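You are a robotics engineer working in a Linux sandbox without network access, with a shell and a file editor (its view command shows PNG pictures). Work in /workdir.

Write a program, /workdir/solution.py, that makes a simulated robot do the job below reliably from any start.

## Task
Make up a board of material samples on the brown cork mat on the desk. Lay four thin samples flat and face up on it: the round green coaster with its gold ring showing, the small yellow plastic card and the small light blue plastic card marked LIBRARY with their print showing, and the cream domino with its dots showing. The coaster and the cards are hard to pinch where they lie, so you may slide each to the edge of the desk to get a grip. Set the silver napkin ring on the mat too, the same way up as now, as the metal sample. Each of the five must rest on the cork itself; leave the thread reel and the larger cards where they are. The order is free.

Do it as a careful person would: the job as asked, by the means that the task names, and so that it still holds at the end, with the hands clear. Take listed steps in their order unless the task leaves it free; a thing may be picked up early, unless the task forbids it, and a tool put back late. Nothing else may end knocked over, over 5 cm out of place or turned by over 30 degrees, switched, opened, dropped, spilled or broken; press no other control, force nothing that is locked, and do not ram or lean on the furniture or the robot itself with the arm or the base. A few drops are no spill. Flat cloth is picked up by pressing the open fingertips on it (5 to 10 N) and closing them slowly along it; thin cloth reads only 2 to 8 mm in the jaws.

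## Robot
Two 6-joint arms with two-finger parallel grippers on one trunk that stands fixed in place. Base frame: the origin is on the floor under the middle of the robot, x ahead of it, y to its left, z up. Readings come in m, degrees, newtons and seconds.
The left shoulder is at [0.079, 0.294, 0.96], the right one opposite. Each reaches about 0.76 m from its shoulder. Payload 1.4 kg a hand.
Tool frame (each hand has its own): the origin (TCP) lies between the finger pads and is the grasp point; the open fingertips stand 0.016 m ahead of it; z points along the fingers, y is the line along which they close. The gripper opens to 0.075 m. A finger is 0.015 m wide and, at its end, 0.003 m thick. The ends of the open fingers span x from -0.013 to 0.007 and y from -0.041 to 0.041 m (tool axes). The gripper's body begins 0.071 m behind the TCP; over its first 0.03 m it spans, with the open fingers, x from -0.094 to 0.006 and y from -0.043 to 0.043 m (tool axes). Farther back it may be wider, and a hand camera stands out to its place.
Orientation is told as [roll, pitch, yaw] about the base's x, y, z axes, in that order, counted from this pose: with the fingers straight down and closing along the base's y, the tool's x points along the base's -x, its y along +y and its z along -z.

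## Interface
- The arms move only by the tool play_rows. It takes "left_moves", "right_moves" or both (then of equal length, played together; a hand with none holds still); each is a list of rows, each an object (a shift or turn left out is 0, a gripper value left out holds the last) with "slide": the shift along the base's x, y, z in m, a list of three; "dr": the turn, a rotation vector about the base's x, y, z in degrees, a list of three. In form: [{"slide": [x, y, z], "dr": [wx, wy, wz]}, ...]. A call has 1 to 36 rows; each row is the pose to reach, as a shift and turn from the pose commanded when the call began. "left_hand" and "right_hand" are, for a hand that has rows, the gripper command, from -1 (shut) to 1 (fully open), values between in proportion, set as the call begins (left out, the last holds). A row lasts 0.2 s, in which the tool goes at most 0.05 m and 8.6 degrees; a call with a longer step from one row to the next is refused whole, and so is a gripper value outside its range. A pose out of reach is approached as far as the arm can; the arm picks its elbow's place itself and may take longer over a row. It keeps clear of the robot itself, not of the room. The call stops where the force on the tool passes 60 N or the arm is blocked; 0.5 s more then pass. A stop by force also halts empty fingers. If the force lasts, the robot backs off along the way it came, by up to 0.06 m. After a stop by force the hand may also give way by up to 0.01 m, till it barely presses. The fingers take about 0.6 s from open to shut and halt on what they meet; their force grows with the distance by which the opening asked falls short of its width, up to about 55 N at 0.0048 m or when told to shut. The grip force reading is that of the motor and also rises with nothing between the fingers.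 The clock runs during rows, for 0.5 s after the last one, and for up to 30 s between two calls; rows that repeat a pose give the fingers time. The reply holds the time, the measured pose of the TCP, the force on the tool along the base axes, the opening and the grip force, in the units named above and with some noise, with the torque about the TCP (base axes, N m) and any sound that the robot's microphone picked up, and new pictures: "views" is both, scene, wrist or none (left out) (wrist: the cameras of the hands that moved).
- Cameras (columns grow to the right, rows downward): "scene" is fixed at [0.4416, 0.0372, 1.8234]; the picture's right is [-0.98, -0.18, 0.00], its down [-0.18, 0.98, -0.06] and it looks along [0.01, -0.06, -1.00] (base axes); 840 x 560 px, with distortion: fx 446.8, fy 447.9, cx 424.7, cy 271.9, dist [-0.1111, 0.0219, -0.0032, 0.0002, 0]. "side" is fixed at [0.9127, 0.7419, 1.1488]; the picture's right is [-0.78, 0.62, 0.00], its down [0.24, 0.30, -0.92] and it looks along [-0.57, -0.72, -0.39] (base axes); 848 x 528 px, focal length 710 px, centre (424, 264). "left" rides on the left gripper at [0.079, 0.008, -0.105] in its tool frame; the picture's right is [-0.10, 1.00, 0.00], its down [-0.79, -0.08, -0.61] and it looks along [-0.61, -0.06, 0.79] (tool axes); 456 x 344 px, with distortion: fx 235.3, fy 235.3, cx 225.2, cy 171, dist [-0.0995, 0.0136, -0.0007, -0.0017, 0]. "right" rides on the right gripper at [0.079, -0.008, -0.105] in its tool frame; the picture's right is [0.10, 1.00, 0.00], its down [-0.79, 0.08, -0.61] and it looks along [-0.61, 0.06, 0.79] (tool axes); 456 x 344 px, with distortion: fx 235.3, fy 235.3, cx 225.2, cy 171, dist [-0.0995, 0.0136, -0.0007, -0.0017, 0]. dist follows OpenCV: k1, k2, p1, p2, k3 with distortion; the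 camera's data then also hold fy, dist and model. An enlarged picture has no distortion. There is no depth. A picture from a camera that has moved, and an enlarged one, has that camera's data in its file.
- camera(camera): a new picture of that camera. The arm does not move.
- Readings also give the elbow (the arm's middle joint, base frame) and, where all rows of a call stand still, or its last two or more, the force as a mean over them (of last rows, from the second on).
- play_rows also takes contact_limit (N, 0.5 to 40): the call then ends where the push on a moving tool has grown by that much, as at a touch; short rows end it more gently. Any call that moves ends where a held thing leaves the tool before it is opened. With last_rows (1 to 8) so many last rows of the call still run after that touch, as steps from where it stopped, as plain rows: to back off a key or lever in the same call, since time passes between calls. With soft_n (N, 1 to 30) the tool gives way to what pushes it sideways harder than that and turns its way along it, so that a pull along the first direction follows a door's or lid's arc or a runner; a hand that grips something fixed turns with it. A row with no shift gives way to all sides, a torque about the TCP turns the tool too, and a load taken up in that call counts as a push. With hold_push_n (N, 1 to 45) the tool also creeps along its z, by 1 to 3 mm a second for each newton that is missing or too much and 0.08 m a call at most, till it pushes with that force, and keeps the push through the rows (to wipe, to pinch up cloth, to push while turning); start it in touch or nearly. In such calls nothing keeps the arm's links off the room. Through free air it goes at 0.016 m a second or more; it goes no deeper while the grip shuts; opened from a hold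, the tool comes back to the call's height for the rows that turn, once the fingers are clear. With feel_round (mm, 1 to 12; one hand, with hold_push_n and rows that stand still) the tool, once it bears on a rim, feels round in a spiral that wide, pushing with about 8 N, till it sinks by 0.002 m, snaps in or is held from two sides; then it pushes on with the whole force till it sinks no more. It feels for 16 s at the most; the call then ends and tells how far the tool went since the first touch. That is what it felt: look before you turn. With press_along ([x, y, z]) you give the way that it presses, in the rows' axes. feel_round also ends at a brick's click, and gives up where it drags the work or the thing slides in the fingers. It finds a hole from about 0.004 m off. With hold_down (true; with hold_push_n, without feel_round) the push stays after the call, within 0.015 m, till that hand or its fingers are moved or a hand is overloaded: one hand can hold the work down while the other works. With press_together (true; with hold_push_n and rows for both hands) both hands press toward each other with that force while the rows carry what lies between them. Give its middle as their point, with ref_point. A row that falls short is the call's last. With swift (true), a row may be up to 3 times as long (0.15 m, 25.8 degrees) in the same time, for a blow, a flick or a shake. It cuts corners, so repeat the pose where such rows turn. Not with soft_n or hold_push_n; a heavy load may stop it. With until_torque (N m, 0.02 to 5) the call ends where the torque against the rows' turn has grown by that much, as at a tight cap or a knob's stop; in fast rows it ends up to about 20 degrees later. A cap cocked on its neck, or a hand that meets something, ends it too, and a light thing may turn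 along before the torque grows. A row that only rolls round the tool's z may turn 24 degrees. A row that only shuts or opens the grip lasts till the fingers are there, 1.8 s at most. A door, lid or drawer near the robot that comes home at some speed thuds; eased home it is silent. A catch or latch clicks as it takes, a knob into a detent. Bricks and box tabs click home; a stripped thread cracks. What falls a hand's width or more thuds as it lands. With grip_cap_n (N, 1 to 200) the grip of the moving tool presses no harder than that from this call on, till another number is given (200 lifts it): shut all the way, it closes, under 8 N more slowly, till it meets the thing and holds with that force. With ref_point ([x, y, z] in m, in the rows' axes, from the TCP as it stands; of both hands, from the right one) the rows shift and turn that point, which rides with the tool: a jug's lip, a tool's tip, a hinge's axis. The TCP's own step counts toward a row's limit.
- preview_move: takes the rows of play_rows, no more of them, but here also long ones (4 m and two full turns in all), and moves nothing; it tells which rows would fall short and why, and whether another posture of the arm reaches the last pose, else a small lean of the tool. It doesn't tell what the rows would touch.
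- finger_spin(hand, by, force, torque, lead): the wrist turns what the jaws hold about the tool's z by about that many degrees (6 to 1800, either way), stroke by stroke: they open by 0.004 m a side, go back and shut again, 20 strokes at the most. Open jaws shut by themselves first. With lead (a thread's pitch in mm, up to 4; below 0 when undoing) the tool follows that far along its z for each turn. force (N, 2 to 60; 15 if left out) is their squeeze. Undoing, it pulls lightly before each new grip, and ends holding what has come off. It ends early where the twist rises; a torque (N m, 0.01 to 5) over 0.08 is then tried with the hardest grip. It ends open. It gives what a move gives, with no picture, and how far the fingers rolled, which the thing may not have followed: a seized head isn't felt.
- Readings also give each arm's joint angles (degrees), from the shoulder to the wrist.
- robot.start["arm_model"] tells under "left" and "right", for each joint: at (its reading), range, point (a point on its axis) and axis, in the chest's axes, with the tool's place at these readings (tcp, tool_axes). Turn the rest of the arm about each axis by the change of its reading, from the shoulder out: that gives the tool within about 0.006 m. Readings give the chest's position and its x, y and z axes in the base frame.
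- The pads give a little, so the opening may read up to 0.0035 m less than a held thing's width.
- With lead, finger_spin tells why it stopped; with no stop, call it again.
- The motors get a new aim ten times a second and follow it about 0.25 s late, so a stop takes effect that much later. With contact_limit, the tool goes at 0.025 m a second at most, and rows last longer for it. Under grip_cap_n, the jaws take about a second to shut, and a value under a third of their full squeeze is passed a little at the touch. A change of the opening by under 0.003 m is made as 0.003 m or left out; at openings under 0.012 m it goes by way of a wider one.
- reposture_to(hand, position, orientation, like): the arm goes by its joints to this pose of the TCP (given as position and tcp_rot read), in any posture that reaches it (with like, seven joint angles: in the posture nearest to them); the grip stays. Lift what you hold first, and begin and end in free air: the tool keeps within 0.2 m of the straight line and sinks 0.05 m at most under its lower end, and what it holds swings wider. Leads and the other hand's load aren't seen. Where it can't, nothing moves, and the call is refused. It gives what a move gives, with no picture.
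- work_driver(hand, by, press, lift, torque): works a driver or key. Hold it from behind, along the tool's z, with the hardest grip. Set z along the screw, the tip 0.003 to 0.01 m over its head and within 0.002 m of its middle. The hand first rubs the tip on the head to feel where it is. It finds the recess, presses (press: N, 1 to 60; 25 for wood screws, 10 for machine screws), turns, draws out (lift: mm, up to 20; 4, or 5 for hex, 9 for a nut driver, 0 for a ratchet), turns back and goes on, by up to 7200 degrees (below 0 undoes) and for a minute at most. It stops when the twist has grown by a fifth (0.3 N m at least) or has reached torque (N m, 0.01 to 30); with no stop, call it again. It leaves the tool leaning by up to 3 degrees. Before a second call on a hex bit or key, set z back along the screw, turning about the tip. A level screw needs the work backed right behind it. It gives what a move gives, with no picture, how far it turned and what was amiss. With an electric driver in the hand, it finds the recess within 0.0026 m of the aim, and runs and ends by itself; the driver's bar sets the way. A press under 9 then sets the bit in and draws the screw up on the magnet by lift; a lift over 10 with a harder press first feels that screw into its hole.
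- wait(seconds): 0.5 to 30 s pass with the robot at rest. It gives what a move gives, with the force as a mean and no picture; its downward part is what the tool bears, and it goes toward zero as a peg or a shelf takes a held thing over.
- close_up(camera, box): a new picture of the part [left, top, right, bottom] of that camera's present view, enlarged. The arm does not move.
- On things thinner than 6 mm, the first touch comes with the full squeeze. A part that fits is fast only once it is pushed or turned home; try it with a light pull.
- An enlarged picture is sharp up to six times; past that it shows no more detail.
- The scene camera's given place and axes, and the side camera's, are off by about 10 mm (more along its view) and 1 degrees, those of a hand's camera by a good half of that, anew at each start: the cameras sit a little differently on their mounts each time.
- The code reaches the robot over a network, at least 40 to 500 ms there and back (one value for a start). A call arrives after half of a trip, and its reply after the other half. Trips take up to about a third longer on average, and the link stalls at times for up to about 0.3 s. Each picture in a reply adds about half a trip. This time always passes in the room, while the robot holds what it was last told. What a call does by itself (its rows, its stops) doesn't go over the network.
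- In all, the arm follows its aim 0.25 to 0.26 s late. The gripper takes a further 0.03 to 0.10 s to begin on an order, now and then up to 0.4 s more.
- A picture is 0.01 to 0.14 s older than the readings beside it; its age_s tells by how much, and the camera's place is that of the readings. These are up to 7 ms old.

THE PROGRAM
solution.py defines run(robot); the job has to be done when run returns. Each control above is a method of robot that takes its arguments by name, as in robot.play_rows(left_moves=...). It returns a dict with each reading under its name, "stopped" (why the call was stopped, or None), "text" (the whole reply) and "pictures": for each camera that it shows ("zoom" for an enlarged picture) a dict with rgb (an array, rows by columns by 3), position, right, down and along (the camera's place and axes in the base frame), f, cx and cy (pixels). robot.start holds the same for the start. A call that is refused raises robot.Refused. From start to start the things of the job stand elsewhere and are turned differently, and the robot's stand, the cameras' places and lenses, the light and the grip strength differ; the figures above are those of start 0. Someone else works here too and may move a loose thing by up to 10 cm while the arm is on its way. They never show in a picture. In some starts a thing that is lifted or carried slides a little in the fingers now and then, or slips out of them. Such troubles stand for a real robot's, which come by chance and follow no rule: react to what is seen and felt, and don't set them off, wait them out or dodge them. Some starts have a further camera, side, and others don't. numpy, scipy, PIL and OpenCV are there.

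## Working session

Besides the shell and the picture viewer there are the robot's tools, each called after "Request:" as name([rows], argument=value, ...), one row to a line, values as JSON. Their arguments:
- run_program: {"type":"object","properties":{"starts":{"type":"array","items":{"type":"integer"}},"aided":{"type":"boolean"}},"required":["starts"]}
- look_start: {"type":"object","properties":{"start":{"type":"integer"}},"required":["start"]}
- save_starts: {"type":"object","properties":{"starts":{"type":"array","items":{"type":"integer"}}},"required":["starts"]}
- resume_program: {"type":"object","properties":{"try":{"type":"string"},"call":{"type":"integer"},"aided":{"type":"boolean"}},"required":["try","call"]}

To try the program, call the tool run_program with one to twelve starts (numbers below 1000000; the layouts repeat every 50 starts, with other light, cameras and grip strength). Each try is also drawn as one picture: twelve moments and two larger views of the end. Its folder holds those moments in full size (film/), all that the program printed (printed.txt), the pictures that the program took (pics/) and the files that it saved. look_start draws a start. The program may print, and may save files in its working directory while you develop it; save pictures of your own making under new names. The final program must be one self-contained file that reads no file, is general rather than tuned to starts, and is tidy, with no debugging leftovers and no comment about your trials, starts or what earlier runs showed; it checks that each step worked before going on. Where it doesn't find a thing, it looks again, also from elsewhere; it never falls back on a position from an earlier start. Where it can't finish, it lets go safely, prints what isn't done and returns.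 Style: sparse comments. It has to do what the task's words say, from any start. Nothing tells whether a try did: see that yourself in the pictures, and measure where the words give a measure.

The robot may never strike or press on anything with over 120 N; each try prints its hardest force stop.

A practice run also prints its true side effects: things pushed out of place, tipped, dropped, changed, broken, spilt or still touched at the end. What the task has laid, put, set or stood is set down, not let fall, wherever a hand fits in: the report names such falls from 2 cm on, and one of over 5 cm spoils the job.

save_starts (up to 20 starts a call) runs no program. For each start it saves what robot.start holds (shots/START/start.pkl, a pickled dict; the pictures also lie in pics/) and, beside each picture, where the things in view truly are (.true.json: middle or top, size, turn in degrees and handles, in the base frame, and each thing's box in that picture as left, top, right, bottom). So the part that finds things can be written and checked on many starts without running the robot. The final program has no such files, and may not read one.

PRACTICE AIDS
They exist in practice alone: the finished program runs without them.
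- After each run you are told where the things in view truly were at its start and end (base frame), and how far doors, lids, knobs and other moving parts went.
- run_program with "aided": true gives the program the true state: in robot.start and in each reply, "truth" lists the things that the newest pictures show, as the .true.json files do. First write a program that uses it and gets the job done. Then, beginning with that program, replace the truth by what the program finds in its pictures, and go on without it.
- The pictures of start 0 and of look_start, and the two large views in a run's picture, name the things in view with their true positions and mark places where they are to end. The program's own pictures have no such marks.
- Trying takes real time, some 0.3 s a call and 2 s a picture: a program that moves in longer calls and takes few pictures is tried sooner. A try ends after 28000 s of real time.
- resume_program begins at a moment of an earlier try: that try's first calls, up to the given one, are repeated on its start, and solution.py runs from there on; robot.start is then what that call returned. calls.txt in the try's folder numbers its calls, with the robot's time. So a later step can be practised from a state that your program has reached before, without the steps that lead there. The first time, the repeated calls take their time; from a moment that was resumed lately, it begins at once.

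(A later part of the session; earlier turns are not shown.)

```bash
cd /workdir && cat src/p5_job.py
```

```text
# ---------------------------------------------------------------- the job

PRESS = 5.0  # newtons on a thing that is slid
RAKE = 3.0  # newtons on the desk behind it
PACE = {"coaster": 0.02, "yellow card": 0.006, "blue card": 0.006, "domino": 0.02}  # of a slide, metres a row
ROUNDS = 40


class Job:
    def __init__(self, robot):
        self.robot, self.desk = robot, Desk(robot)
        self.arms = [Arm(robot, "left"), Arm(robot, "right")]
        self.tries, self.slides, self.doubted, self.latest = Counter(), Counter(), {}, None

    # Getting about

    def travel(self, arm, goal, opening):
        """Swings the empty hand to goal joints, arching over what is in the way."""
        def path_at(arch, s):
            return arm.q + np.outer(s, goal - arm.q) - np.outer(np.sin(np.pi * s), [0, arch, 0, 0, 0, 0])

        def shortfall(arch):
            s = np.linspace(0, 1, 31)
            tips, axes = arm.model.pose(path_at(arch, s))
            widest = max(opening, arm.opening)
            fingers = tips[:, None] + hand_points(widest)[0] @ axes.swapaxes(1, 2)
            room = np.minimum(self.desk.room(tips, axes, widest), self.desk.room_to_desk(fingers).min(1))
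            wanted = np.minimum(0.035, np.minimum(room[0] + 0.1 * s, room[-1] + 0.1 * (1 - s)) - 0.004)
            return max((wanted - room).max(), -arm.chain.slack(path_at(arch, s)).min(), 0)

        arch = 0 if self.desk.clutter is None else min(np.arange(0, 25, 3) * DEG, key=shortfall)
        trace("travel", arm.side, goal / DEG, "arch", arch / DEG, self.desk.clutter is not None and shortfall(arch), level=1 if self.desk.clutter is not None and shortfall(arch) > 0.003 else 2)  #D
        arm.play(arm.eased(partial(path_at, arch), 0.04), opening)

    def park(self, arm):
        tip, axes = arm.pose
        if tip[2] < DESK + 0.045:
            if abs(axes[2, 1]) > 0.7 and self.desk.depth(tip) < 0.005 and arm.opening > 0.01:
                arm.line(tip - (0.045 + self.desk.depth(tip)) * forward(axes), axes, opening=0.05)
            arm.line(*approach(*arm.pose), step=0.025)
        if abs(arm.q - arm.rest).max() > 4 * DEG:
            self.travel(arm, arm.rest, OPEN)

    def hover(self, arm, kind, tip, axes, opening):
        self.travel(arm, arm.model.joints(tip, axes), opening)
        return self.confirm(self.desk.sight(arm, self.cleared(kind)), kind)

    # Looking

    def cleared(self, kind):
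        """Whether the scene camera has shown a thing unmoved since a hand camera cast doubt on its place."""
        return kind in self.doubted and moved_by(kind, self.desk.things[kind], self.doubted[kind]) < 0.002

    def confirm(self, view, kind):
        """A thing's pose as a hand camera shows it; stops the step if the thing seems to have moved."""
        pose, seen = self.desk.things[kind], self.desk.follow(view, kind)
        if self.desk.agrees(kind, seen) or self.cleared(kind):
            return seen if seen is not None and moved_by(kind, pose, seen) < 0.02 else pose
        self.doubted[kind] = pose
        raise Setback(f"the {kind} isn't where it was")

    def viewpoints(self, arm, targets):
        """Joints from which the hand camera faces one of some map points, with that point's index and distance."""
        yaw, pitch, roll, away, target = combinations(np.arange(-75, 76, 15) * DEG, np.arange(25, 91, 13) * DEG,
                                                      np.arange(-90, 91, 45) * DEG, [0.27, 0.34, 0.42], range(len(targets)))
        axes = attitude(yaw, pitch, roll)
        gaze = axes @ arm.model.mount[1] @ [0, -0.35, 0.94]
        tips = point(np.array(targets)[target, :2], DESK) - away[:, None] * gaze - axes @ arm.model.mount[0]
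        qs = arm.model.joints(tips, axes)
        usable = (arm.chain.slack(qs) > 8 * DEG) & (tips[:, 2] > DESK + 0.125) & (gaze[:, 2] < -0.6)
        usable &= (tips[:, 1] * arm.outward > -0.12) & (tips[:, 0] > 0.33) & (qs[:, 1] > -115 * DEG)
        return qs[usable], target[usable], away[usable]

    def register(self, arm):
        """Shows the hand camera the mat and the flat things from many postures."""
        desk = self.desk
        marks = {kind: desk.things[kind] for kind in OUTLINED if kind in desk.things}
        qs, target, away = self.viewpoints(arm, [pose for kind, pose in marks.items()
                                                 if kind == "mat" or self.arms_for(kind)[0] is arm])
        arm.model.forget()
        visited = [(away - abs(qs[:, 4:]).sum(1) - 10 * target).argmax()]
        while len(arm.model.fixes) < 8:
            if len(visited) > 16:
                raise Setback(f"the {arm.side} arm couldn't be registered to the desk")
            self.travel(arm, qs[visited[-1]], OPEN)
            arm.mounted = arm.mounted or arm.find_mount()
            desk.sight(arm, sure=True)
            novelty = norm((qs[:, None] - qs[visited]) * [2, 1, 1, 1, 1, 0.7]).min(1)
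            visited.append((novelty - 10 * target * (len(arm.model.fixes) < 3)).argmax())
        self.travel(arm, arm.rest, 0)
        arm.idle_squeeze = arm.squeeze
        desk.survey()
        trace("registered", arm.model.values[:3] * 1000, arm.model.values[3:23] / DEG, arm.model.values[23:] * 1000, abs(arm.model.nearness(arm.model.knots) @ arm.model.pulls).max(), arm.idle_squeeze)  #D
        if any(moved_by(kind, pose, desk.things.get(kind, pose)) > 0.003 for kind, pose in marks.items()):
            raise Setback("things moved while the arm was registered")
        arm.registered = True

    def missing(self):
        return [kind for kind in ("mat",) + SAMPLES if kind not in self.desk.things]

    def search(self, arm):
        """Looks for the missing things with a hand camera."""
        desk = self.desk
        for y, depth in itertools.product(np.array([0.02, 0.24, 0.46]) * arm.outward, (0.08, 0.22)):
            target = np.array([(desk.offset + depth - desk.inward[1] * y) / desk.inward[0], y])
            qs, _, away = self.viewpoints(arm, [target])
            if self.missing() and len(qs):
                steepness = -(arm.model.pose(qs)[1] @ arm.model.mount[1] @ [0, -0.35, 0.94])[:, 2]
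                self.travel(arm, qs[(steepness - away - 0.1 * abs(qs[:, 5])).argmax()], 0)
                desk.locate(from_above([desk.sight(arm)]), self.missing())
                trace("search", self.missing())  #D
        self.park(arm)

    def look(self):
        for arm in self.arms:
            self.park(arm)
        self.desk.survey()
        if self.missing():
            self.desk.survey(0.42)
        for arm in self.arms:
            if not arm.registered and "mat" in self.desk.things:
                self.register(arm)
        for arm in self.arms:
            if arm.registered and self.missing() and self.tries["search"] < 4:
                self.search(arm)
        self.tries["search"] += bool(self.missing())

    # Handling

    def bear_down(self, arm, tip, axes, force):
        arm.reach(tip + 0.008 * UP, axes, within=0.003)
        arm.line(tip, axes, step=0.004)
        arm.play([arm.model.joints(tip, axes)] * 5, push=-force * UP)
        trace("pressed", (arm.pose[0] - tip) * 1000)  #D

    def slide(self, arm, stops, hold, anchor=None):
        """Draws a thing through stops, with the fingertips on it or behind it; the other hand may hold the mat."""
        desk, kind, raking = self.desk, hold.kind, hold.opening > 0
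        z = (DESK if raking else max(map(desk.height_at, stops)) + SIZE[kind][2]) + 0.004 * np.cos(hold.pitch)
        force, pace = (RAKE, 0.01) if raking else (PRESS, PACE[kind])
        aim, axes = hold.at(stops[0], z)
        lead = aim[:2] - stops[0][:2]
        at = aim - raking * RUN_UP * (stops[1] - stops[0]) / norm(stops[1] - stops[0])
        trace("SLIDE", kind, arm.side, np.array(stops)[:, :2].ravel(), np.array([stops[0][2] + hold.turn, hold.pitch, hold.roll]) / DEG, hold.score, hold.opening)  #D
        if anchor:
            self.hover(self.other(arm), "mat", *approach(*anchor), 0)
            self.bear_down(self.other(arm), *anchor, 1.5 * PRESS)
        self.hover(arm, kind, *approach(at, axes), hold.opening)
        self.bear_down(arm, at, axes, force)
        peek(aim)  #D
        if kind in FLAT:
            self.confirm(arm.view(z), kind)
        self.slides[kind] += 1
        now, slip = stops[0], 0
        for start, goal in zip(stops, stops[1:]):
            for _ in range(10):
                way, length = plan_stroke(desk, start, now, goal)
                if slip > 0.012 or length < 0.002:
                    break
                aim = aim + way * length
                arm.line(aim, axes, pace, (at, axes), push=force * (0.3 * way - UP))
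                at, reckoned = aim, np.r_[arm.pose[0][:2] - lead, now[2]]
                seen = None
                if kind in FLAT:
                    seen = follow_outlined(arm.view(z), kind, reckoned, desk.height_at(goal), desk.depth)
                now = reckoned if seen is None else seen
                slip = norm(now[:2] - reckoned[:2])
                trace("slid", (arm.pose[0] - aim) * 1000, "now", (now - goal)[:2] * 1000, (now - goal)[2] / DEG, "slip", slip * 1000 if seen is not None else None)  #D
        peek(aim)  #D
        arm.line(arm.pose[0] + 0.015 * UP, arm.pose[1], step=0.008)

    def pinch(self, arm, hold):
        """Takes an overhanging thing by its faces and tips it up about its far side."""
        rise = hold.bite * np.tan(hold.pitch)
        tip, axes = hold.at(self.desk.things[hold.kind], DESK + (hold.width - rise) / 2)
        behind = tip - min(hold.bite + 0.018, 0.05) * forward(axes)
        snug = rise * np.cos(hold.pitch) + hold.width
        trace("PINCH", hold.kind, arm.side, "depth", self.desk.depth(self.desk.things[hold.kind]), "bite", hold.bite, hold.pitch / DEG, hold.score, arm.model.joints(tip, axes) / DEG)  #D
        self.hover(arm, hold.kind, behind + 0.08 * UP, axes, OPEN)
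        arm.reach(behind, axes, within=0.003, opening=snug + 0.026, step=0.02)
        arm.reach(tip, axes)
        peek(tip)  #D
        lifted = point(tip[:2], DESK + hold.width / 2 + hold.ahead * np.sin(hold.pitch))
        with suppress(Slipped):  # the closing jaws touch the thing off and on
            arm.grip(max(snug + 0.005, 0.013))
        with suppress(Slipped):
            arm.play(arm.straight(arm.pose, (lifted, axes))(np.array([0.6, 0.9, 1, 1, 1])), opening=0)
        peek(tip)  #D
        trace("pinched", arm.opening, arm.squeeze, (arm.pose[0] - lifted) * 1000)  #D
        arm.line(lifted + point(0.02 * self.desk.inward, 0.009), axes)

    def grasp(self, arm, hold):
        """Takes the domino or the ring by its sides."""
        kind = hold.kind
        tip, axes = hold.touching(self.desk.things[kind], self.desk.foot(kind))
        trace("GRASP", kind, arm.side, hold.width, hold.pitch / DEG, hold.score, arm.model.joints(tip, axes) / DEG)  #D
        opening = self.desk.spread(tip, axes, hold)
        seen = self.hover(arm, kind, *approach(tip, axes, 0.07), opening)
        tip[:2] += (seen - self.desk.things[kind])[:2] * (1 if self.cleared(kind) else 0.5)
        arm.reach(tip + (SIZE[kind][2] + 0.004) * UP, axes)
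        if kind == "ring":
            self.confirm(arm.view(), kind)
        arm.line(tip, axes, step=0.006, push=-1.2 * (kind == "domino") * UP)
        trace("lowered", (arm.pose[0] - tip) * 1000)  #D
        arm.grip(0)
        peek(tip)  #D
        trace("grasped", arm.opening, arm.squeeze, (arm.pose[0] - tip) * 1000)  #D
        if not -0.006 < arm.opening - hold.width < 0.003:
            arm.grip(opening)
            raise Setback(f"the {kind} wasn't caught squarely")
        arm.line(tip + 0.014 * UP, axes)

    def shift_in_hand(self, view, arm, hold):
        """A pinched thing's pose against where the hold has it, or None if the view doesn't show it there."""
        tip, axes = arm.pose
        level_tip, level_axes = hold.at(np.zeros(3), DESK + hold.width / 2, 0.0)
        levelling = level_axes @ axes.T
        view.origin, view.axes = level_tip + levelling @ (view.origin - tip), levelling @ view.axes
        seen = follow_outlined(view, hold.kind, np.zeros(3), DESK)
        return None if seen is None else seen * [1, 1, hold.kind not in ROUND]

    def carries(self, arm, hold):
        """Whether the thing is in the fingers; a card hardly parts them, so it is looked for unless plainly felt."""
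        if arm.opening > hold.width + 0.005:
            return False
        if hold.width > 0.003:
            return arm.opening > 0.002
        if arm.squeeze > 1.2 * arm.idle_squeeze:
            return True
        seen = self.shift_in_hand(self.desk.enlarged(arm.pose[0][:2], 0.15), arm, hold)
        trace("carries?", arm.squeeze, arm.idle_squeeze, seen)  #D
        if seen is None:
            return arm.squeeze > 1.08 * arm.idle_squeeze
        return norm(seen[:2]) < 0.012 or arm.squeeze > 1.12 * arm.idle_squeeze

    def recheck(self, arm, hold):
        """Looks at the held thing and the mat; True if either has shifted enough to plan afresh."""
        desk = self.desk
        view = desk.enlarged(desk.things["mat"][:2], 0.2)
        shifted = not desk.agrees("mat", desk.follow(view, "mat"))
        if shifted:
            known = dict(desk.things)
            desk.survey()
            desk.things = {kind: desk.things.get(kind, pose) for kind, pose in known.items()}
            shifted = moved_by("mat", known["mat"], desk.things["mat"]) > 0.003
        desk.sight(arm)
        seen = self.shift_in_hand(view, arm, hold) if hold.kind in FLAT else None
        if seen is not None:
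            hold.offset, hold.turn = turned(hold.offset - seen[:2], -seen[2]), hold.turn - seen[2]
            shifted |= moved_by(hold.kind, np.zeros(3), seen) > 0.005
        return shifted

    def carry(self, arm, hold, pose):
        tip, axes = hold.touching(pose, self.desk.height_at(pose))
        arm.play(plan_carry(self.desk, arm, hold, tip + 0.013 * UP, axes))

    def set_down(self, arm, hold, pose, pitch):
        """Lowers the held thing till it touches; a pinched one then slides off the steepened under finger."""
        level = self.desk.height_at(pose)
        tip, axes = hold.touching(pose, level)
        trace("SET", hold.kind, pose, pitch / DEG, arm.model.joints(tip, axes) / DEG)  #D
        arm.reach(tip + 0.008 * UP, axes, within=0.0025)
        arm.line(tip - 0.001 * UP, axes, step=0.004, push=-1.0 * (hold.kind not in FLAT) * UP)
        peek(tip)  #D
        if hold.kind in FLAT:
            arm.grip(hold.width + 0.012)
            arm.line(*hold.releasing(pose, level, pitch), opening=LOOSE, step=0.025)
            trace("  lowered", (arm.pose[0] - hold.releasing(pose, level, pitch)[0]) * 1000)  #D
            peek(tip)  #D
            arm.line(*hold.releasing(pose, level, pitch, withdrawn=True), step=0.006)
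            peek(tip)  #D
        else:
            arm.grip(hold.width + 0.003)
            tip = arm.pose[0]
            arm.line(tip + 0.005 * UP, axes)
            arm.line(tip + 0.035 * UP, axes, opening=self.desk.spread(tip, axes, hold))

    def deliver(self, arm, hold, place):
        """Picks a thing up and puts it on the mat; if that fails, it is put down nearby."""
        desk, kind = self.desk, hold.kind
        try:
            (self.pinch if kind in FLAT else self.grasp)(arm, hold)
            del desk.things[kind]
            self.slides[kind] = 0
            for _ in range(4):
                if place is None or not self.carries(arm, hold):
                    break
                with suppress(Slipped):
                    self.carry(arm, hold, place[0])
                    if not self.recheck(arm, hold) and self.carries(arm, hold):
                        return self.set_down(arm, hold, *place[:2])
                    place = plan_place(desk, arm, hold, place[0][2], self.later(kind))
            raise Setback(f"the {kind} didn't get to the mat")
        except (Setback, self.robot.Refused):
            if self.carries(arm, hold):
                desk.things.pop(kind, None)
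                pose = plan_put_back(desk, arm, hold)
                trace("PUT DOWN", pose)  #D
                with suppress(Setback):
                    self.carry(arm, hold, pose)
                self.set_down(arm, hold, pose, 45 * DEG)
            raise

    # Choosing

    def arms_for(self, kind):
        """The arms that may reach a thing, the nearer one first."""
        away = [norm(self.desk.things[kind][:2] - arm.chain.base[:2]) for arm in self.arms]
        return [self.arms[i] for i in np.argsort(away) if away[i] <= max(min(away), REACH[kind])]

    def other(self, arm):
        return self.arms[arm is self.arms[0]]

    def pending(self):
        return [kind for kind in SAMPLES if not self.desk.on_cork(kind)]

    def later(self, kind):
        """The other things that still need a place, each with the arm that is likely to bring it."""
        return {other: self.arms_for(other)[0] if other in self.desk.things else self.arms[0]
                for other in self.pending() if other != kind}

    def next_step(self, arm, kind):
        """What an arm can do to bring a thing nearer its place, as a function; None if nothing."""
        desk, pose = self.desk, self.desk.things[kind]
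        astride = kind != "ring" and gaps(kind, pose, "mat", desk.things["mat"]) < -0.015
        slide = astride and plan_nudge(desk, arm, kind)
        if not slide and desk.on_cork(kind):
            return None
        if not slide and (kind not in FLAT or desk.depth(pose) < inset(desk, kind) + 0.002 + 0.002 * self.slides[kind]):
            delivery = plan_delivery(desk, arm, kind, self.later(kind))
            if delivery:
                return partial(self.deliver, arm, *delivery)
        if not slide and kind in FLAT:
            slide = plan_slide_to_edge(desk, arm, kind, (plan_rake, plan_press)[::-1 if self.slides[kind] % 3 == 2 else 1])
        if not slide and kind == "domino":
            slide = plan_fetch(desk, arm, kind)
        if not slide or gaps(kind, pose, "mat", desk.things["mat"]) > -0.002:
            return slide and partial(self.slide, arm, *slide)
        anchor = plan_anchor(desk, self.other(arm), slide[0])
        return anchor and partial(self.slide, arm, *slide, anchor)

    def advance(self):
        """Takes one step with a thing that isn't in place, or only just; False if there is none to take."""
        desk = self.desk
        wanting = self.pending() or [kind for kind in FLAT if not desk.on_cork(kind, 0.001) and not self.slides[kind]]
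        seen = [kind for kind in wanting if {kind, "mat"} <= desk.things.keys()]
        for kind in sorted(seen, key=lambda kind: (self.tries[kind] // 5, kind != self.latest)):
            for arm in self.arms_for(kind):
                step = self.next_step(arm, kind)
                if step:
                    self.tries[kind] += 1
                    self.latest = kind
                    step()
                    return True
                trace("NO STEP", kind, arm.side)  #D
        return False

    def work(self):
        idle = 0
        for turn in range(ROUNDS + 1):
            try:
                self.look()
                idle = 0 if turn < ROUNDS and self.advance() else idle + 1
                if idle >= (3 if self.pending() else 1):
                    break
            except (Setback, self.robot.Refused) as setback:
                trace("SETBACK", setback)  #D
                print(f"Looking again: {setback}.")
        for kind in self.pending():
            print(f"Not done: the {kind} " + ("isn't in place on the mat." if kind in self.desk.things else "wasn't found."))


def run(robot):
    Job(robot).work()
```

```bash
cd /workdir && ls runs | tail -50 | tr '\n' ' '; echo; for d in runs/01[6-9]_*; do grep -H -A12 "GRASP" $d/printed.txt $d/trace.txt 2>/dev/null | grep -E " lowered \[|GRASP" | sed -e 's/.*runs\///' | cut -c1-110; done | head -130; cat dev/tr.sh dev/s.sh dev/tail.py
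```

```text
013_start12 013_start16 014_start12 014_start18 014_start19 014_start20 014_start21 014_start22 014_start23 014_start24 014_start29 014_start33 014_start34 014_start36 015_start11 015_start33 015_start34 015_start36 016_start11 016_start33 016_start34 016_start36 017_start25 017_start26 017_start27 017_start28 017_start30 017_start31 017_start32 017_start35 017_start37 017_start38 017_start39 017_start70 018_start26 018_start51 018_start52 018_start53 019_start54 019_start55 019_start56 019_start57 019_start58 019_start59 019_start60 019_start61 019_start62 019_start63 019_start64 019_start65 
016_start11/trace.txt:[188] GRASP domino right 0.048 62.0 -0.4938 [ 13.28 -33.45  62.69  29.82   1.29  -3.17]
016_start11/trace.txt-[192] lowered [-3.56 -1.85 -1.41]
016_start11/trace.txt:[208] GRASP ring left 0.045 62.0 -0.4577 [  2.01 -32.05  58.65  31.38   3.75   1.76]
016_start33/trace.txt:[184] GRASP domino right 0.048 50.0 -1.42 [  8.78 -18.45  35.87  34.56  21.91 -26.71]
016_start33/trace.txt-[188] lowered [-1.99 -1.08  1.31]
016_start33/trace.txt:[203] GRASP ring left 0.045 60.0 -0.5215 [  7.71 -27.68  50.66  40.58   3.44  -0.64]
016_start34/trace.txt:[215] GRASP domino right 0.024 62.0 -0.334 [  7.93 -39.08  72.87  29.93  12.16 -21.53]
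016_start34/trace.txt-[219] lowered [-3.44 -2.37  0.64]
016_start34/trace.txt:[237] GRASP ring left 0.045 62.0 -0.4616 [  3.24 -42.02  77.64  28.94  -2.6    2.66]
016_start36/trace.txt:[229] GRASP domino right 0.024 46.0 -1.01 [ 20.73 -29.44  61.12   9.    13.29 -16.21]
016_start36/trace.txt-[234] lowered [-2.81 -1.72  0.78]
016_start36/trace.txt:[251] GRASP ring left 0.045 62.0 -0.461 [ -0.67 -55.4  104.84  14.41   0.65  -2.52]
017_start25/trace.txt:[232] GRASP domino right 0.024 62.0 -0.3871 [  8.09 -48.99  89.95  26.05  15.07 -33.71]
017_start25/trace.txt-[237] lowered [-1.81 -0.52  0.34]
017_start25/trace.txt:[253] GRASP ring left 0.045 62.0 -0.4508 [  8.27 -54.2   97.97  16.61  -1.99   0.19]
017_start26/trace.txt:[293] GRASP domino right 0.048 44.0 -3.03 [ 21.63  -9.49  18.78  42.78 -23.09  29.91]
017_start26/trace.txt-[297] lowered [-2.84 -0.7  -0.27]
017_start26/trace.txt:[316] GRASP ring left 0.045 62.0 -0.4562 [ 10.87 -31.94  55.08  37.42   1.09  -1.42]
017_start27/trace.txt:[192] GRASP domino right 0.048 52.0 -0.8633 [ 24.16 -24.89  47.79  29.09 -14.79  18.73]
017_start27/trace.txt-[196] lowered [-3.95 -0.58  0.73]
017_start27/trace.txt:[211] GRASP ring left 0.045 62.0 -0.6432 [  0.24 -41.64  75.19  37.19 -21.37  44.28]
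017_start28/trace.txt:[186] GRASP domino right 0.048 52.0 -0.8981 [ 16.37 -23.98  48.7   30.75 -18.3   29.52]
017_start28/trace.txt-[191] lowered [-4.33  0.31  1.17]
017_start28/trace.txt:[208] GRASP ring left 0.045 62.0 -0.4511 [  1.73 -40.26  77.35  27.41  -0.09  -0.25]
017_start30/trace.txt:[172] GRASP domino right 0.024 46.0 -1.14 [ 24.34 -19.59  38.64  37.79 -28.34  31.06]
017_start30/trace.txt:[187] GRASP domino right 0.024 54.0 -0.6733 [ 28.73 -26.13  47.69  45.64 -27.13  41.34]
017_start30/trace.txt-[191] lowered [-4.66 -0.95  1.5 ]
017_start30/trace.txt:[206] GRASP ring left 0.045 62.0 -0.4576 [ 15.34 -46.74  84.21  22.98  -0.61  -1.74]
017_start31/trace.txt:[239] GRASP domino right 0.024 62.0 -0.3025 [  2.37 -32.88  58.59  33.33   6.03 -14.33]
017_start31/trace.txt-[243] lowered [-4.04 -1.35 -0.13]
017_start31/trace.txt:[260] GRASP ring left 0.045 62.0 -0.4519 [ -8.02 -55.54 101.36  15.04  -2.32   0.43]
017_start32/trace.txt:[229] GRASP domino right 0.024 62.0 -0.5582 [ 10.94 -30.23  52.47  61.76 -27.04  71.46]
017_start32/trace.txt-[234] lowered [-3.42 -0.04  1.54]
017_start32/trace.txt:[252] GRASP ring left 0.045 62.0 -0.4599 [  8.43 -31.72  55.6   39.44  -2.08   2.27]
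017_start35/trace.txt:[211] GRASP domino right 0.024 46.0 -0.829 [  7.41 -21.96  45.56  24.5   -0.94   0.13]
017_start35/trace.txt-[216] lowered [-3.95 -0.44  0.91]
017_start35/trace.txt:[233] GRASP ring left 0.045 60.0 -0.5328 [  9.15 -28.32  49.44  36.41  -1.47  -0.48]
017_start37/trace.txt:[184] GRASP domino right 0.048 62.0 -0.5509 [ 24.53 -40.97  76.65  25.61  -5.12  16.25]
017_start37/trace.txt-[188] lowered [-4.62 -0.42 -0.08]
017_start37/trace.txt:[204] GRASP ring left 0.045 62.0 -0.4504 [  0.89 -34.39  63.07  34.39   0.45   0.09]
017_start38/trace.txt:[198] GRASP domino right 0.048 54.0 -0.7539 [ 10.99 -27.53  50.25  25.83  11.28 -11.82]
017_start38/trace.txt-[202] lowered [-2.33 -0.6   0.47]
017_start38/trace.txt:[218] GRASP ring left 0.045 62.0 -0.4537 [  8.1  -35.44  61.91  33.1   -0.39   0.85]
017_start39/trace.txt:[184] GRASP domino right 0.048 46.0 -1.08 [ 16.38 -20.95  45.03  27.01 -19.69  22.2 ]
017_start39/trace.txt-[188] lowered [-3.32 -0.42  0.59]
017_start39/trace.txt:[203] GRASP ring left 0.045 62.0 -0.5059 [ -7.09 -26.13  47.84  44.78   1.8    1.15]
017_start70/trace.txt:[174] GRASP domino right 0.024 44.0 -1.92 [  5.77 -14.5   31.4   37.    22.49 -29.9 ]
017_start70/trace.txt-[178] lowered [-1.91 -0.79  3.52]
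017_start70/trace.txt:[193] GRASP ring left 0.045 58.0 -0.6001 [  9.63 -26.87  48.59  35.29  -0.74   2.14]
018_start26/trace.txt:[310] GRASP domino right 0.048 46.0 -1.15 [ 19.66 -21.71  42.88  32.15 -20.47  28.52]
018_start26/trace.txt:[337] GRASP ring left 0.045 62.0 -0.4559 [ 11.01 -31.85  55.25  37.19   0.79  -1.34]
018_start26/trace.txt:[365] GRASP ring left 0.045 62.0 -0.456 [  5.08 -31.81  55.21  37.22   0.64  -1.37]
018_start51/trace.txt:[317] GRASP domino right 0.048 50.0 -0.816 [ 19.26 -24.17  49.86  21.4   -0.07  -2.24]
018_start51/trace.txt-[322] lowered [-5.23 -2.02  0.16]
018_start51/trace.txt:[342] GRASP domino left 0.024 62.0 -0.4486 [-23.32 -32.26  60.05  43.31 -20.41  47.81]
018_start51/trace.txt-[346] lowered [-4.85  1.87  0.39]
018_start51/trace.txt:[363] GRASP ring left 0.045 50.0 -0.7802 [ 13.09 -25.13  50.45  24.3    0.24   2.22]
018_start51/trace.txt:[388] GRASP ring left 0.045 48.0 -0.92 [ -0.49 -22.2   45.76  24.83   9.12  -8.08]
018_start52/trace.txt:[214] GRASP domino right 0.048 56.0 -0.7007 [ 25.5  -27.05  50.75  29.71 -11.53  12.1 ]
018_start52/trace.txt-[218] lowered [-4.37 -0.54 -0.33]
018_start52/trace.txt:[240] GRASP domino right 0.048 44.0 -1.98 [ 33.24 -23.13  47.79  21.56 -26.76  24.23]
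018_start52/trace.txt:[249] GRASP domino right 0.048 44.0 -1.96 [ 33.3  -23.55  48.7   20.96 -26.87  24.14]
018_start52/trace.txt-[253] lowered [-3.76 -0.88 -1.  ]
018_start52/trace.txt:[271] GRASP ring left 0.045 50.0 -0.8131 [ -0.66 -24.07  47.12  24.44  -1.55   0.35]
018_start52/trace.txt:[297] GRASP ring left 0.045 62.0 -0.4559 [ -0.34 -32.96  60.04  32.62  -0.7    1.34]
018_start53/trace.txt:[227] GRASP domino right 0.024 52.0 -0.7318 [  3.93 -35.19  69.78  13.49 -15.15  17.33]
018_start53/trace.txt-[231] lowered [-6.13  1.94  0.04]
018_start53/trace.txt:[250] GRASP domino right 0.024 58.0 -0.4637 [ 19.31 -26.54  49.37  31.36 -14.37  21.15]
018_start53/trace.txt-[254] lowered [-5.82 -0.34 -0.81]
018_start53/trace.txt:[269] GRASP ring left 0.045 60.0 -0.5564 [ -3.6  -26.38  47.82  36.74   2.38   1.21]
018_start53/trace.txt:[294] GRASP ring left 0.045 60.0 -0.79 [-11.35 -25.89  45.32  49.88  24.05 -45.16]
019_start54/trace.txt:[227] GRASP domino right 0.024 44.0 -2.07 [ 14.28 -10.94  24.2   41.89  32.28 -38.02]
019_start54/trace.txt-[231] lowered [-2.91 -1.28  0.55]
019_start54/trace.txt:[249] GRASP ring left 0.045 62.0 -0.461 [ -0.32 -50.57  95.64  13.75   4.63  -2.51]
019_start55/trace.txt:[195] GRASP domino right 0.048 58.0 -1.11 [  9.32 -26.83  49.52  38.46  -7.6   15.78]
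019_start55/trace.txt-[199] lowered [-2.74  0.27  0.75]
019_start55/trace.txt:[216] GRASP ring left 0.045 52.0 -0.7011 [-15.97 -49.25  96.15   6.93  -1.53   0.26]
019_start56/trace.txt:[228] GRASP domino right 0.024 46.0 -0.9028 [ 18.87 -19.    42.22  21.73   3.73  -0.17]
019_start56/trace.txt-[233] lowered [-2.87 -1.94 -0.39]
019_start56/trace.txt:[251] GRASP ring left 0.045 44.0 -0.9725 [  8.28 -21.47  47.15  16.74   3.84  -2.62]
019_start57/trace.txt:[246] GRASP domino right 0.048 46.0 -1.09 [ 14.4  -20.62  44.55  31.37 -23.37  22.94]
019_start57/trace.txt-[250] lowered [-1.52  0.44  2.88]
019_start57/trace.txt:[265] GRASP ring left 0.045 52.0 -0.704 [  2.85 -40.88  81.59   9.66  -2.2    0.92]
019_start58/trace.txt:[199] GRASP domino right 0.048 48.0 -0.9123 [ 15.45 -24.64  49.77  24.86  -4.09   4.6 ]
019_start58/trace.txt-[204] lowered [-4.37 -0.37  0.34]
019_start58/trace.txt:[220] GRASP ring left 0.045 52.0 -0.705 [  6.31 -38.2   72.76  17.58  -0.32   1.15]
019_start59/trace.txt:[217] GRASP domino right 0.048 46.0 -1.19 [ 19.76 -19.11  39.57  27.64 -16.04  16.95]
019_start59/trace.txt:[239] GRASP ring left 0.045 62.0 -0.4558 [ -2.95 -45.37  83.49  22.87  -0.41   1.33]
019_start60/trace.txt:[233] GRASP domino right 0.024 44.0 -1.37 [ 12.34 -17.19  35.89  26.4    8.86 -10.47]
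019_start60/trace.txt-[237] lowered [-4.81 -2.2   0.08]
019_start60/trace.txt:[255] GRASP ring left 0.045 54.0 -0.6753 [  9.83 -27.76  50.13  28.02   1.72   0.41]
019_start61/trace.txt:[187] GRASP domino right 0.048 62.0 -0.4907 [ 13.43 -33.44  62.92  29.54   0.83  -2.45]
019_start61/trace.txt-[191] lowered [-4.54 -0.07 -0.77]
019_start61/trace.txt:[206] GRASP ring left 0.045 62.0 -0.4513 [  2.1  -31.84  58.4   31.67   3.93   0.29]
019_start62/trace.txt:[199] GRASP domino right 0.024 44.0 -1.09 [  6.71 -22.94  48.45  20.7   -8.35  10.36]
019_start62/trace.txt-[203] lowered [-4.14  0.73  0.57]
019_start62/trace.txt:[220] GRASP ring left 0.045 44.0 -1.32 [ -5.4  -16.88  34.49  28.36  -1.44   1.32]
019_start63/trace.txt:[189] GRASP domino right 0.024 50.0 -1.14 [ 20.92 -18.85  36.72  42.31 -25.39  35.94]
019_start63/trace.txt-[193] lowered [-3.96 -1.42 -0.4 ]
019_start63/trace.txt:[209] GRASP ring left 0.045 52.0 -0.7139 [  2.68 -26.62  52.21  29.8    0.98  -1.42]
019_start63/trace.txt:[237] GRASP ring right 0.045 44.0 -1.08 [  9.7  -31.71  64.12  26.34 -33.36  40.72]
019_start64/trace.txt:[185] GRASP domino right 0.024 54.0 -0.5808 [ 23.17 -24.49  48.36  33.4  -15.19  22.24]
019_start64/trace.txt-[189] lowered [-4.18 -0.66  0.41]
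019_start64/trace.txt:[205] GRASP ring left 0.045 62.0 -0.4505 [ -3.98 -48.41  92.13  17.33   1.9    0.12]
019_start65/trace.txt:[173] GRASP domino right 0.048 56.0 -0.7447 [ 16.35 -25.02  49.12  35.21 -12.99  18.44]
019_start65/trace.txt-[177] lowered [1.01 0.08 8.21]
019_start65/trace.txt:[185] GRASP domino right 0.048 60.0 -0.5926 [  7.27 -26.62  51.17  37.68  -7.51  11.  ]
019_start65/trace.txt-[189] lowered [-2.11  0.14  0.73]
019_start65/trace.txt:[205] GRASP ring left 0.045 44.0 -1.53 [  2.11 -13.52  30.02  24.49  -2.97   1.49]
#!/bin/bash
# tr.sh run from to [v]
awk -v a=$2 -v b=$3 -v v=$4 '{ if (match($0,/^~?\[[0-9]+\]/)) { n=substr($0,RSTART,RLENGTH); verbose=(substr(n,1,1)=="~"); gsub(/[^0-9]/,"",n); n+=0 } if (n>=a && n<=b && (v=="v" || !verbose)) print }' runs/$1/trace.txt | grep -v -e 'ring?' -e 'reel?' -e ' peek' | sed -E 's/np.float64//g; s/([0-9]\.[0-9]{4})[0-9]+/\1/g; s/  +/ /g' | cut -c1-230
#!/bin/bash
python3 dev/sum.py $1 | sed -E "s/ the ([a-z ]+) isn't where it was/?\1/g; s/the [a-z]+ arm stopped short: out of reach/OOR/g; s/<[0-9]+ search[^>]*>/s/g; s/[^0-9<]*commanded pose is now the measured one/ STOP/g" | cut -c1-700


# ---- development hooks
import pickle, time, traceback
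np.set_printoptions(precision=4, suppress=True, linewidth=250)
_T = open("trace.txt", "w"); _S = {"n": 0, "t": 0}
def _f(a):
    if isinstance(a, (np.ndarray, float, np.floating)):
        a = np.asarray(a, float); return str(np.round(a, 4 if a.size and np.nanmax(abs(a)) < 1.0 else 2))
    return str(a)
def trace(*a, level=1):
    _T.write(("" if level == 1 else "~") + f"[{_S['n']}] " + " ".join(map(_f, a)) + "\n"); _T.flush()
_L = open("moves.pkl", "wb")
def trace_reply(arm, r):
    s = arm.side; aims = arm.__dict__.pop("sent", None)
    pickle.dump(dict(n=_S["n"], side=s, aims=aims, q=arm.q, F=r[s + "_contact_force"], T=r[s + "_wrist_torque"], way=arm.way.copy(), values=arm.model.values), _L); _L.flush()
    x = [l for l in r["text"].split("\n") if not l.startswith(("left_", "right_", "chest", "time")) and "allow a turn" not in l and "mean" not in l]
    trace("  play", s, r["time_s"], arm.pose[0], "w", arm.opening, r[s + "_grasp_force"], "F", r[s + "_contact_force"], *x, level=1 if x else 2)
_G = open("sights.pkl", "wb")
def trace_sight(desk, arm, outlines, fit, tip, axes):
    pickle.dump(dict(n=_S["n"], side=arm.side, q=arm.q, way=arm.way, mount=arm.model.mount, values=arm.model.values, x=fit.x, fun=fit.fun, tip=tip, axes=axes, held=0.003 < arm.opening < 0.06 and arm.squeeze > 10 or arm.squeeze > 1.12 * arm.idle_squeeze,
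        outlines=[(o.kind, o.rays, o.pixel_angle, desk.things[o.kind], desk.foot(o.kind)) for o in outlines], info=fit.jac.T @ fit.jac, things=dict(desk.things)), _G); _G.flush()
def trace_survey(desk):
    trace("survey", desk.inward, desk.offset, " ".join(f"{k}:{p[0]:.3f},{p[1]:.3f},{p[2]/DEG:.0f}" for k, p in desk.things.items()))
    im = desk.top.rgb[..., ::-1].copy(); im[(desk.clutter > 0) & (desk.clutter < 0.0015)] = (0, 255, 0)
    for k, p in desk.things.items():
        cv2.polylines(im, [desk.top.pixel(rim(k, p), desk.foot(k) + SIZE[k][2]).round().astype(np.int32)], True, (255, 0, 0), 1)
    n, o = desk.inward, desk.offset
    cv2.polylines(im, [desk.top.pixel(np.array([[(o - n[1] * y) / n[0], y] for y in (-.7, .7)])).round().astype(np.int32)], True, (0, 0, 255), 1)
    cv2.imwrite(f"map{_S['n']:03d}.jpg", im)
    t = desk.top; pickle.dump((cv2.imencode(".png", t.rgb)[1], t.origin, t.axes, t.matrix, t.white, dict(desk.things), n, o, _S.get("truth")), open(f"top{_S['n']:03d}.pkl", "wb"))
def peek(P, half=70):
    r = _S["robot"]
    if not PEEK or "side" not in r.start["pictures"]: return
    v = View.of(r.start["pictures"]["side"]); u, w = v.pixel(np.asarray(P[:2]), P[2])
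    half = int(min(170, half * 0.6 / norm(v.origin - P)))
    u = int(np.clip(u, half * 1.6, 847 - half * 1.6)); w = int(np.clip(w, half, 527 - half))
    r.close_up(camera="side", box=[int(u - half * 1.6), w - half, int(u + half * 1.6), w + half]); trace("peek")
class _Spy:
    def __init__(s, r): s._r = r; s.start = r.start; s.Refused = r.Refused
    def __getattr__(s, name):
        def call(**kw):
            out = getattr(s._r, name)(**kw); _S["n"] += 1
            if out.get("truth"):
                _S["truth"] = out["truth"]
                for x in out["truth"]:
                    if x["name"] in ("coaster", "cork mat", "expired card", "domino", "napkin ring"):
                        key = (x["name"], tuple(x["centre"]), x.get("yaw"), x.get("tilt"))
                        if key not in _S: _S[key] = 1; trace("    TRUE", *key)
            return out
        return call
_run = run
def run(robot):
    _S["robot"] = _Spy(robot); t = time.process_time()
    try: _run(_S["robot"])
    except Exception: trace("CRASH", traceback.format_exc()); raise
    finally: trace("cpu", time.process_time() - t)
```

```bash
cd /workdir && grep -H "SLIDE domino" runs/01*/trace.txt | cut -c1-200; dev/tr.sh 019_start57 175 250 | grep -v sight | cut -c1-200 | head -70
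```

```text
runs/017_start39/trace.txt:[171] SLIDE domino right [ 0.7242 -0.1662  0.6642 -0.1662] [ 0. 45. 90.] -1.61 0.0
runs/018_start26/trace.txt:[294] SLIDE domino right [ 0.6705 -0.0994  0.6405 -0.1294] [20. 45.  0.] -0.8759 0.0
runs/019_start54/trace.txt:[210] SLIDE domino right [ 0.688 -0.088  0.658 -0.088] [20. 45.  0.] -1.33 0.0
runs/019_start57/trace.txt:[204] SLIDE domino right [ 0.7361 -0.2141  0.6761 -0.2141] [ 20.  40. -90.] -1.76 0.0
runs/019_start57/trace.txt:[218] SLIDE domino right [ 0.7211 -0.2149  0.6611 -0.2149] [ 20.  40. -90.] -1.59 0.0
runs/019_start57/trace.txt:[232] SLIDE domino right [ 0.7122 -0.2153  0.6822 -0.2153] [10. 45.  0.] -1.43 0.0
runs/019_start58/trace.txt:[183] SLIDE domino right [ 0.6992 -0.0362  0.6392 -0.1562] [10. 35. 90.] -2.07 0.0
[175] TRUE expired card (0.479, 0.189, 0.729) -147.0 0
[176] follow blue card 73 1.0 [ 0.62 -0.24 0.12 -1.23]
[176] slid [-5.81 0.2 -0.53] now [ 0.4825 -0.8381] 0.227 slip 0.6668
[177] TRUE expired card (0.478, 0.189, 0.729) -147.0 0
[183] survey [0.9997 0.026 ] 0.47 mat:0.580,-0.007,177 blue card:0.486,0.177,33 domino:0.736,-0.214,-115 ring:0.594,0.311,0 reel:0.698,-0.307,0 coaster:0.656,-0.043,90 yellow card:0.553,0.035,78
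[183] PINCH blue card left depth 0.0202 bite 0.0216 10.0 0.595 [-43.09 -19.31 109.57 -65.99 65.64 63.9 ]
[185] follow blue card 39 1.0 [ 0.0582 0.0146 0.1044 -0.6347]
[185] there? blue card [0.0582 0.0146]
[186] reached [0.4242 0.1589 0.7336] miss [-0.0892 -0.7716 -0.0483]
[187] reached [0.4598 0.1764 0.7344] miss [-0.2175 -0.3006 0.8052]
[189] TRUE expired card (0.476, 0.191, 0.739) -146.0 10
[189] pinched 0.0 52.6 [-1.93 1.78 1.61]
[190] TRUE expired card (0.498, 0.188, 0.746) -147.0 10
[191] TRUE expired card (0.52, -0.042, 0.77) 173.0 30
[192] follow mat 145 1.0 [ 0.1381 -0.0564 0.0155 -0.1365]
[192] there? mat [ 0.1381 -0.0564]
[193] follow blue card 17 1.0 [ 0.9213 0.5355 -0.3653 -0.2142]
[193] SET blue card [ 0.5294 -0.0523 -0.1259] 54.0 [-50.52 -37.09 94.13 -23.49 29.56 68.13]
[194] TRUE expired card (0.519, -0.041, 0.767) 174.0 30
[194] reached [ 0.5117 -0.0378 0.7858] miss [-0.0991 -0.2947 0.4069]
[195] TRUE expired card (0.52, -0.042, 0.759) 174.0 30
[196] TRUE expired card (0.519, -0.041, 0.756) 173.0 28
[197] TRUE expired card (0.522, -0.042, 0.741) 170.0 6
[197] lowered [-0.64 0.29 -1.22]
[198] TRUE expired card (0.524, -0.042, 0.736) 168.0 0
[204] survey [0.9997 0.026 ] 0.47 mat:0.580,-0.007,177 domino:0.736,-0.214,-115 ring:0.594,0.311,0 reel:0.698,-0.307,0 coaster:0.656,-0.043,37 yellow card:0.553,0.035,78 blue card:0.534,-0.053,169
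[204] SLIDE domino right [ 0.7361 -0.2141 0.6761 -0.2141] [ 20. 40. -90.] -1.76 0.0
[206] there? domino [-0.0294 0.1155]
[207] reached [ 0.7458 -0.2102 0.7531] miss [-0.2063 0.3104 -0.9718]
[209] pressed [0.9015 0.6518 0.3703]
[210] TRUE domino (0.709, -0.205, 0.732) 65.0 0
[210] slid [-4.51 -0.94 -9.39] now [ 3.49 -0.94] 0.0 slip None
[211] slid [-5.23 -1.27 -9.59] now [-0.5972 -0.3657] 0.0 slip None
[218] survey [0.9997 0.026 ] 0.47 mat:0.580,-0.007,177 domino:0.721,-0.215,-115 ring:0.592,0.309,0 reel:0.698,-0.307,0 coaster:0.656,-0.043,90 yellow card:0.553,0.035,78 blue card:0.534,-0.053,169
[218] SLIDE domino right [ 0.7211 -0.2149 0.6611 -0.2149] [ 20. 40. -90.] -1.59 0.0
[220] there? domino [ 0.4917 -0.1205]
[221] reached [ 0.7315 -0.2108 0.7546] miss [0.4603 0.4604 0.5747]
[223] pressed [-0.44 0.45 -1.28]
[224] TRUE domino (0.7, -0.205, 0.732) 65.0 0
[224] slid [-3.77 -1.14 -9.29] now [ 4.23 -1.14] 0.0 slip None
[225] slid [-4.18 -1.35 -9.45] now [-0.2599 -0.2483] 0.0 slip None
[232] survey [0.9997 0.026 ] 0.47 mat:0.580,-0.007,177 domino:0.712,-0.215,-115 ring:0.594,0.311,0 reel:0.698,-0.307,0 coaster:0.656,-0.043,-0 yellow card:0.553,0.035,78 blue card:0.534,-0.053,169
[232] SLIDE domino right [ 0.7122 -0.2153 0.6822 -0.2153] [10. 45. 0.] -1.43 0.0
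[234] there? domino [ 1.72 -0.78]
[235] reached [ 0.716 -0.215 0.7536] miss [-0.1883 -0.398 -0.2633]
[236] TRUE domino (0.701, -0.205, 0.732) 65.0 0
[237] TRUE domino (0.691, -0.202, 0.732) 71.0 0
[237] pressed [ 1.37 -0.18 -1.85]
[238] TRUE domino (0.66, -0.201, 0.732) 71.0 0
[238] slid [-4.13 0.01 -5.53] now [3.87 0.01] 0.0 slip None
[239] TRUE domino (0.655, -0.201, 0.732) 71.0 0
[239] slid [-4.8 -0.13 -6.32] now [-0.6679 -0.1361] 0.0 slip None
[240] TRUE domino (0.653, -0.202, 0.732) 71.0 0
[246] survey [0.9997 0.026 ] 0.47 mat:0.580,-0.007,177 domino:0.665,-0.213,-109 ring:0.594,0.311,0 reel:0.698,-0.307,0 coaster:0.656,-0.044,-0 yellow card:0.553,0.035,78 blue card:0.534,-0.053,169
[246] GRASP domino right 0.048 46.0 -1.09 [ 14.4 -20.62 44.55 31.37 -23.37 22.94]
[248] there? domino [ 0.9709 -0.5365]
[249] reached [ 0.6697 -0.2131 0.7513] miss [1.31 0.64 0.83]
[250] lowered [-1.52 0.44 2.88]
```

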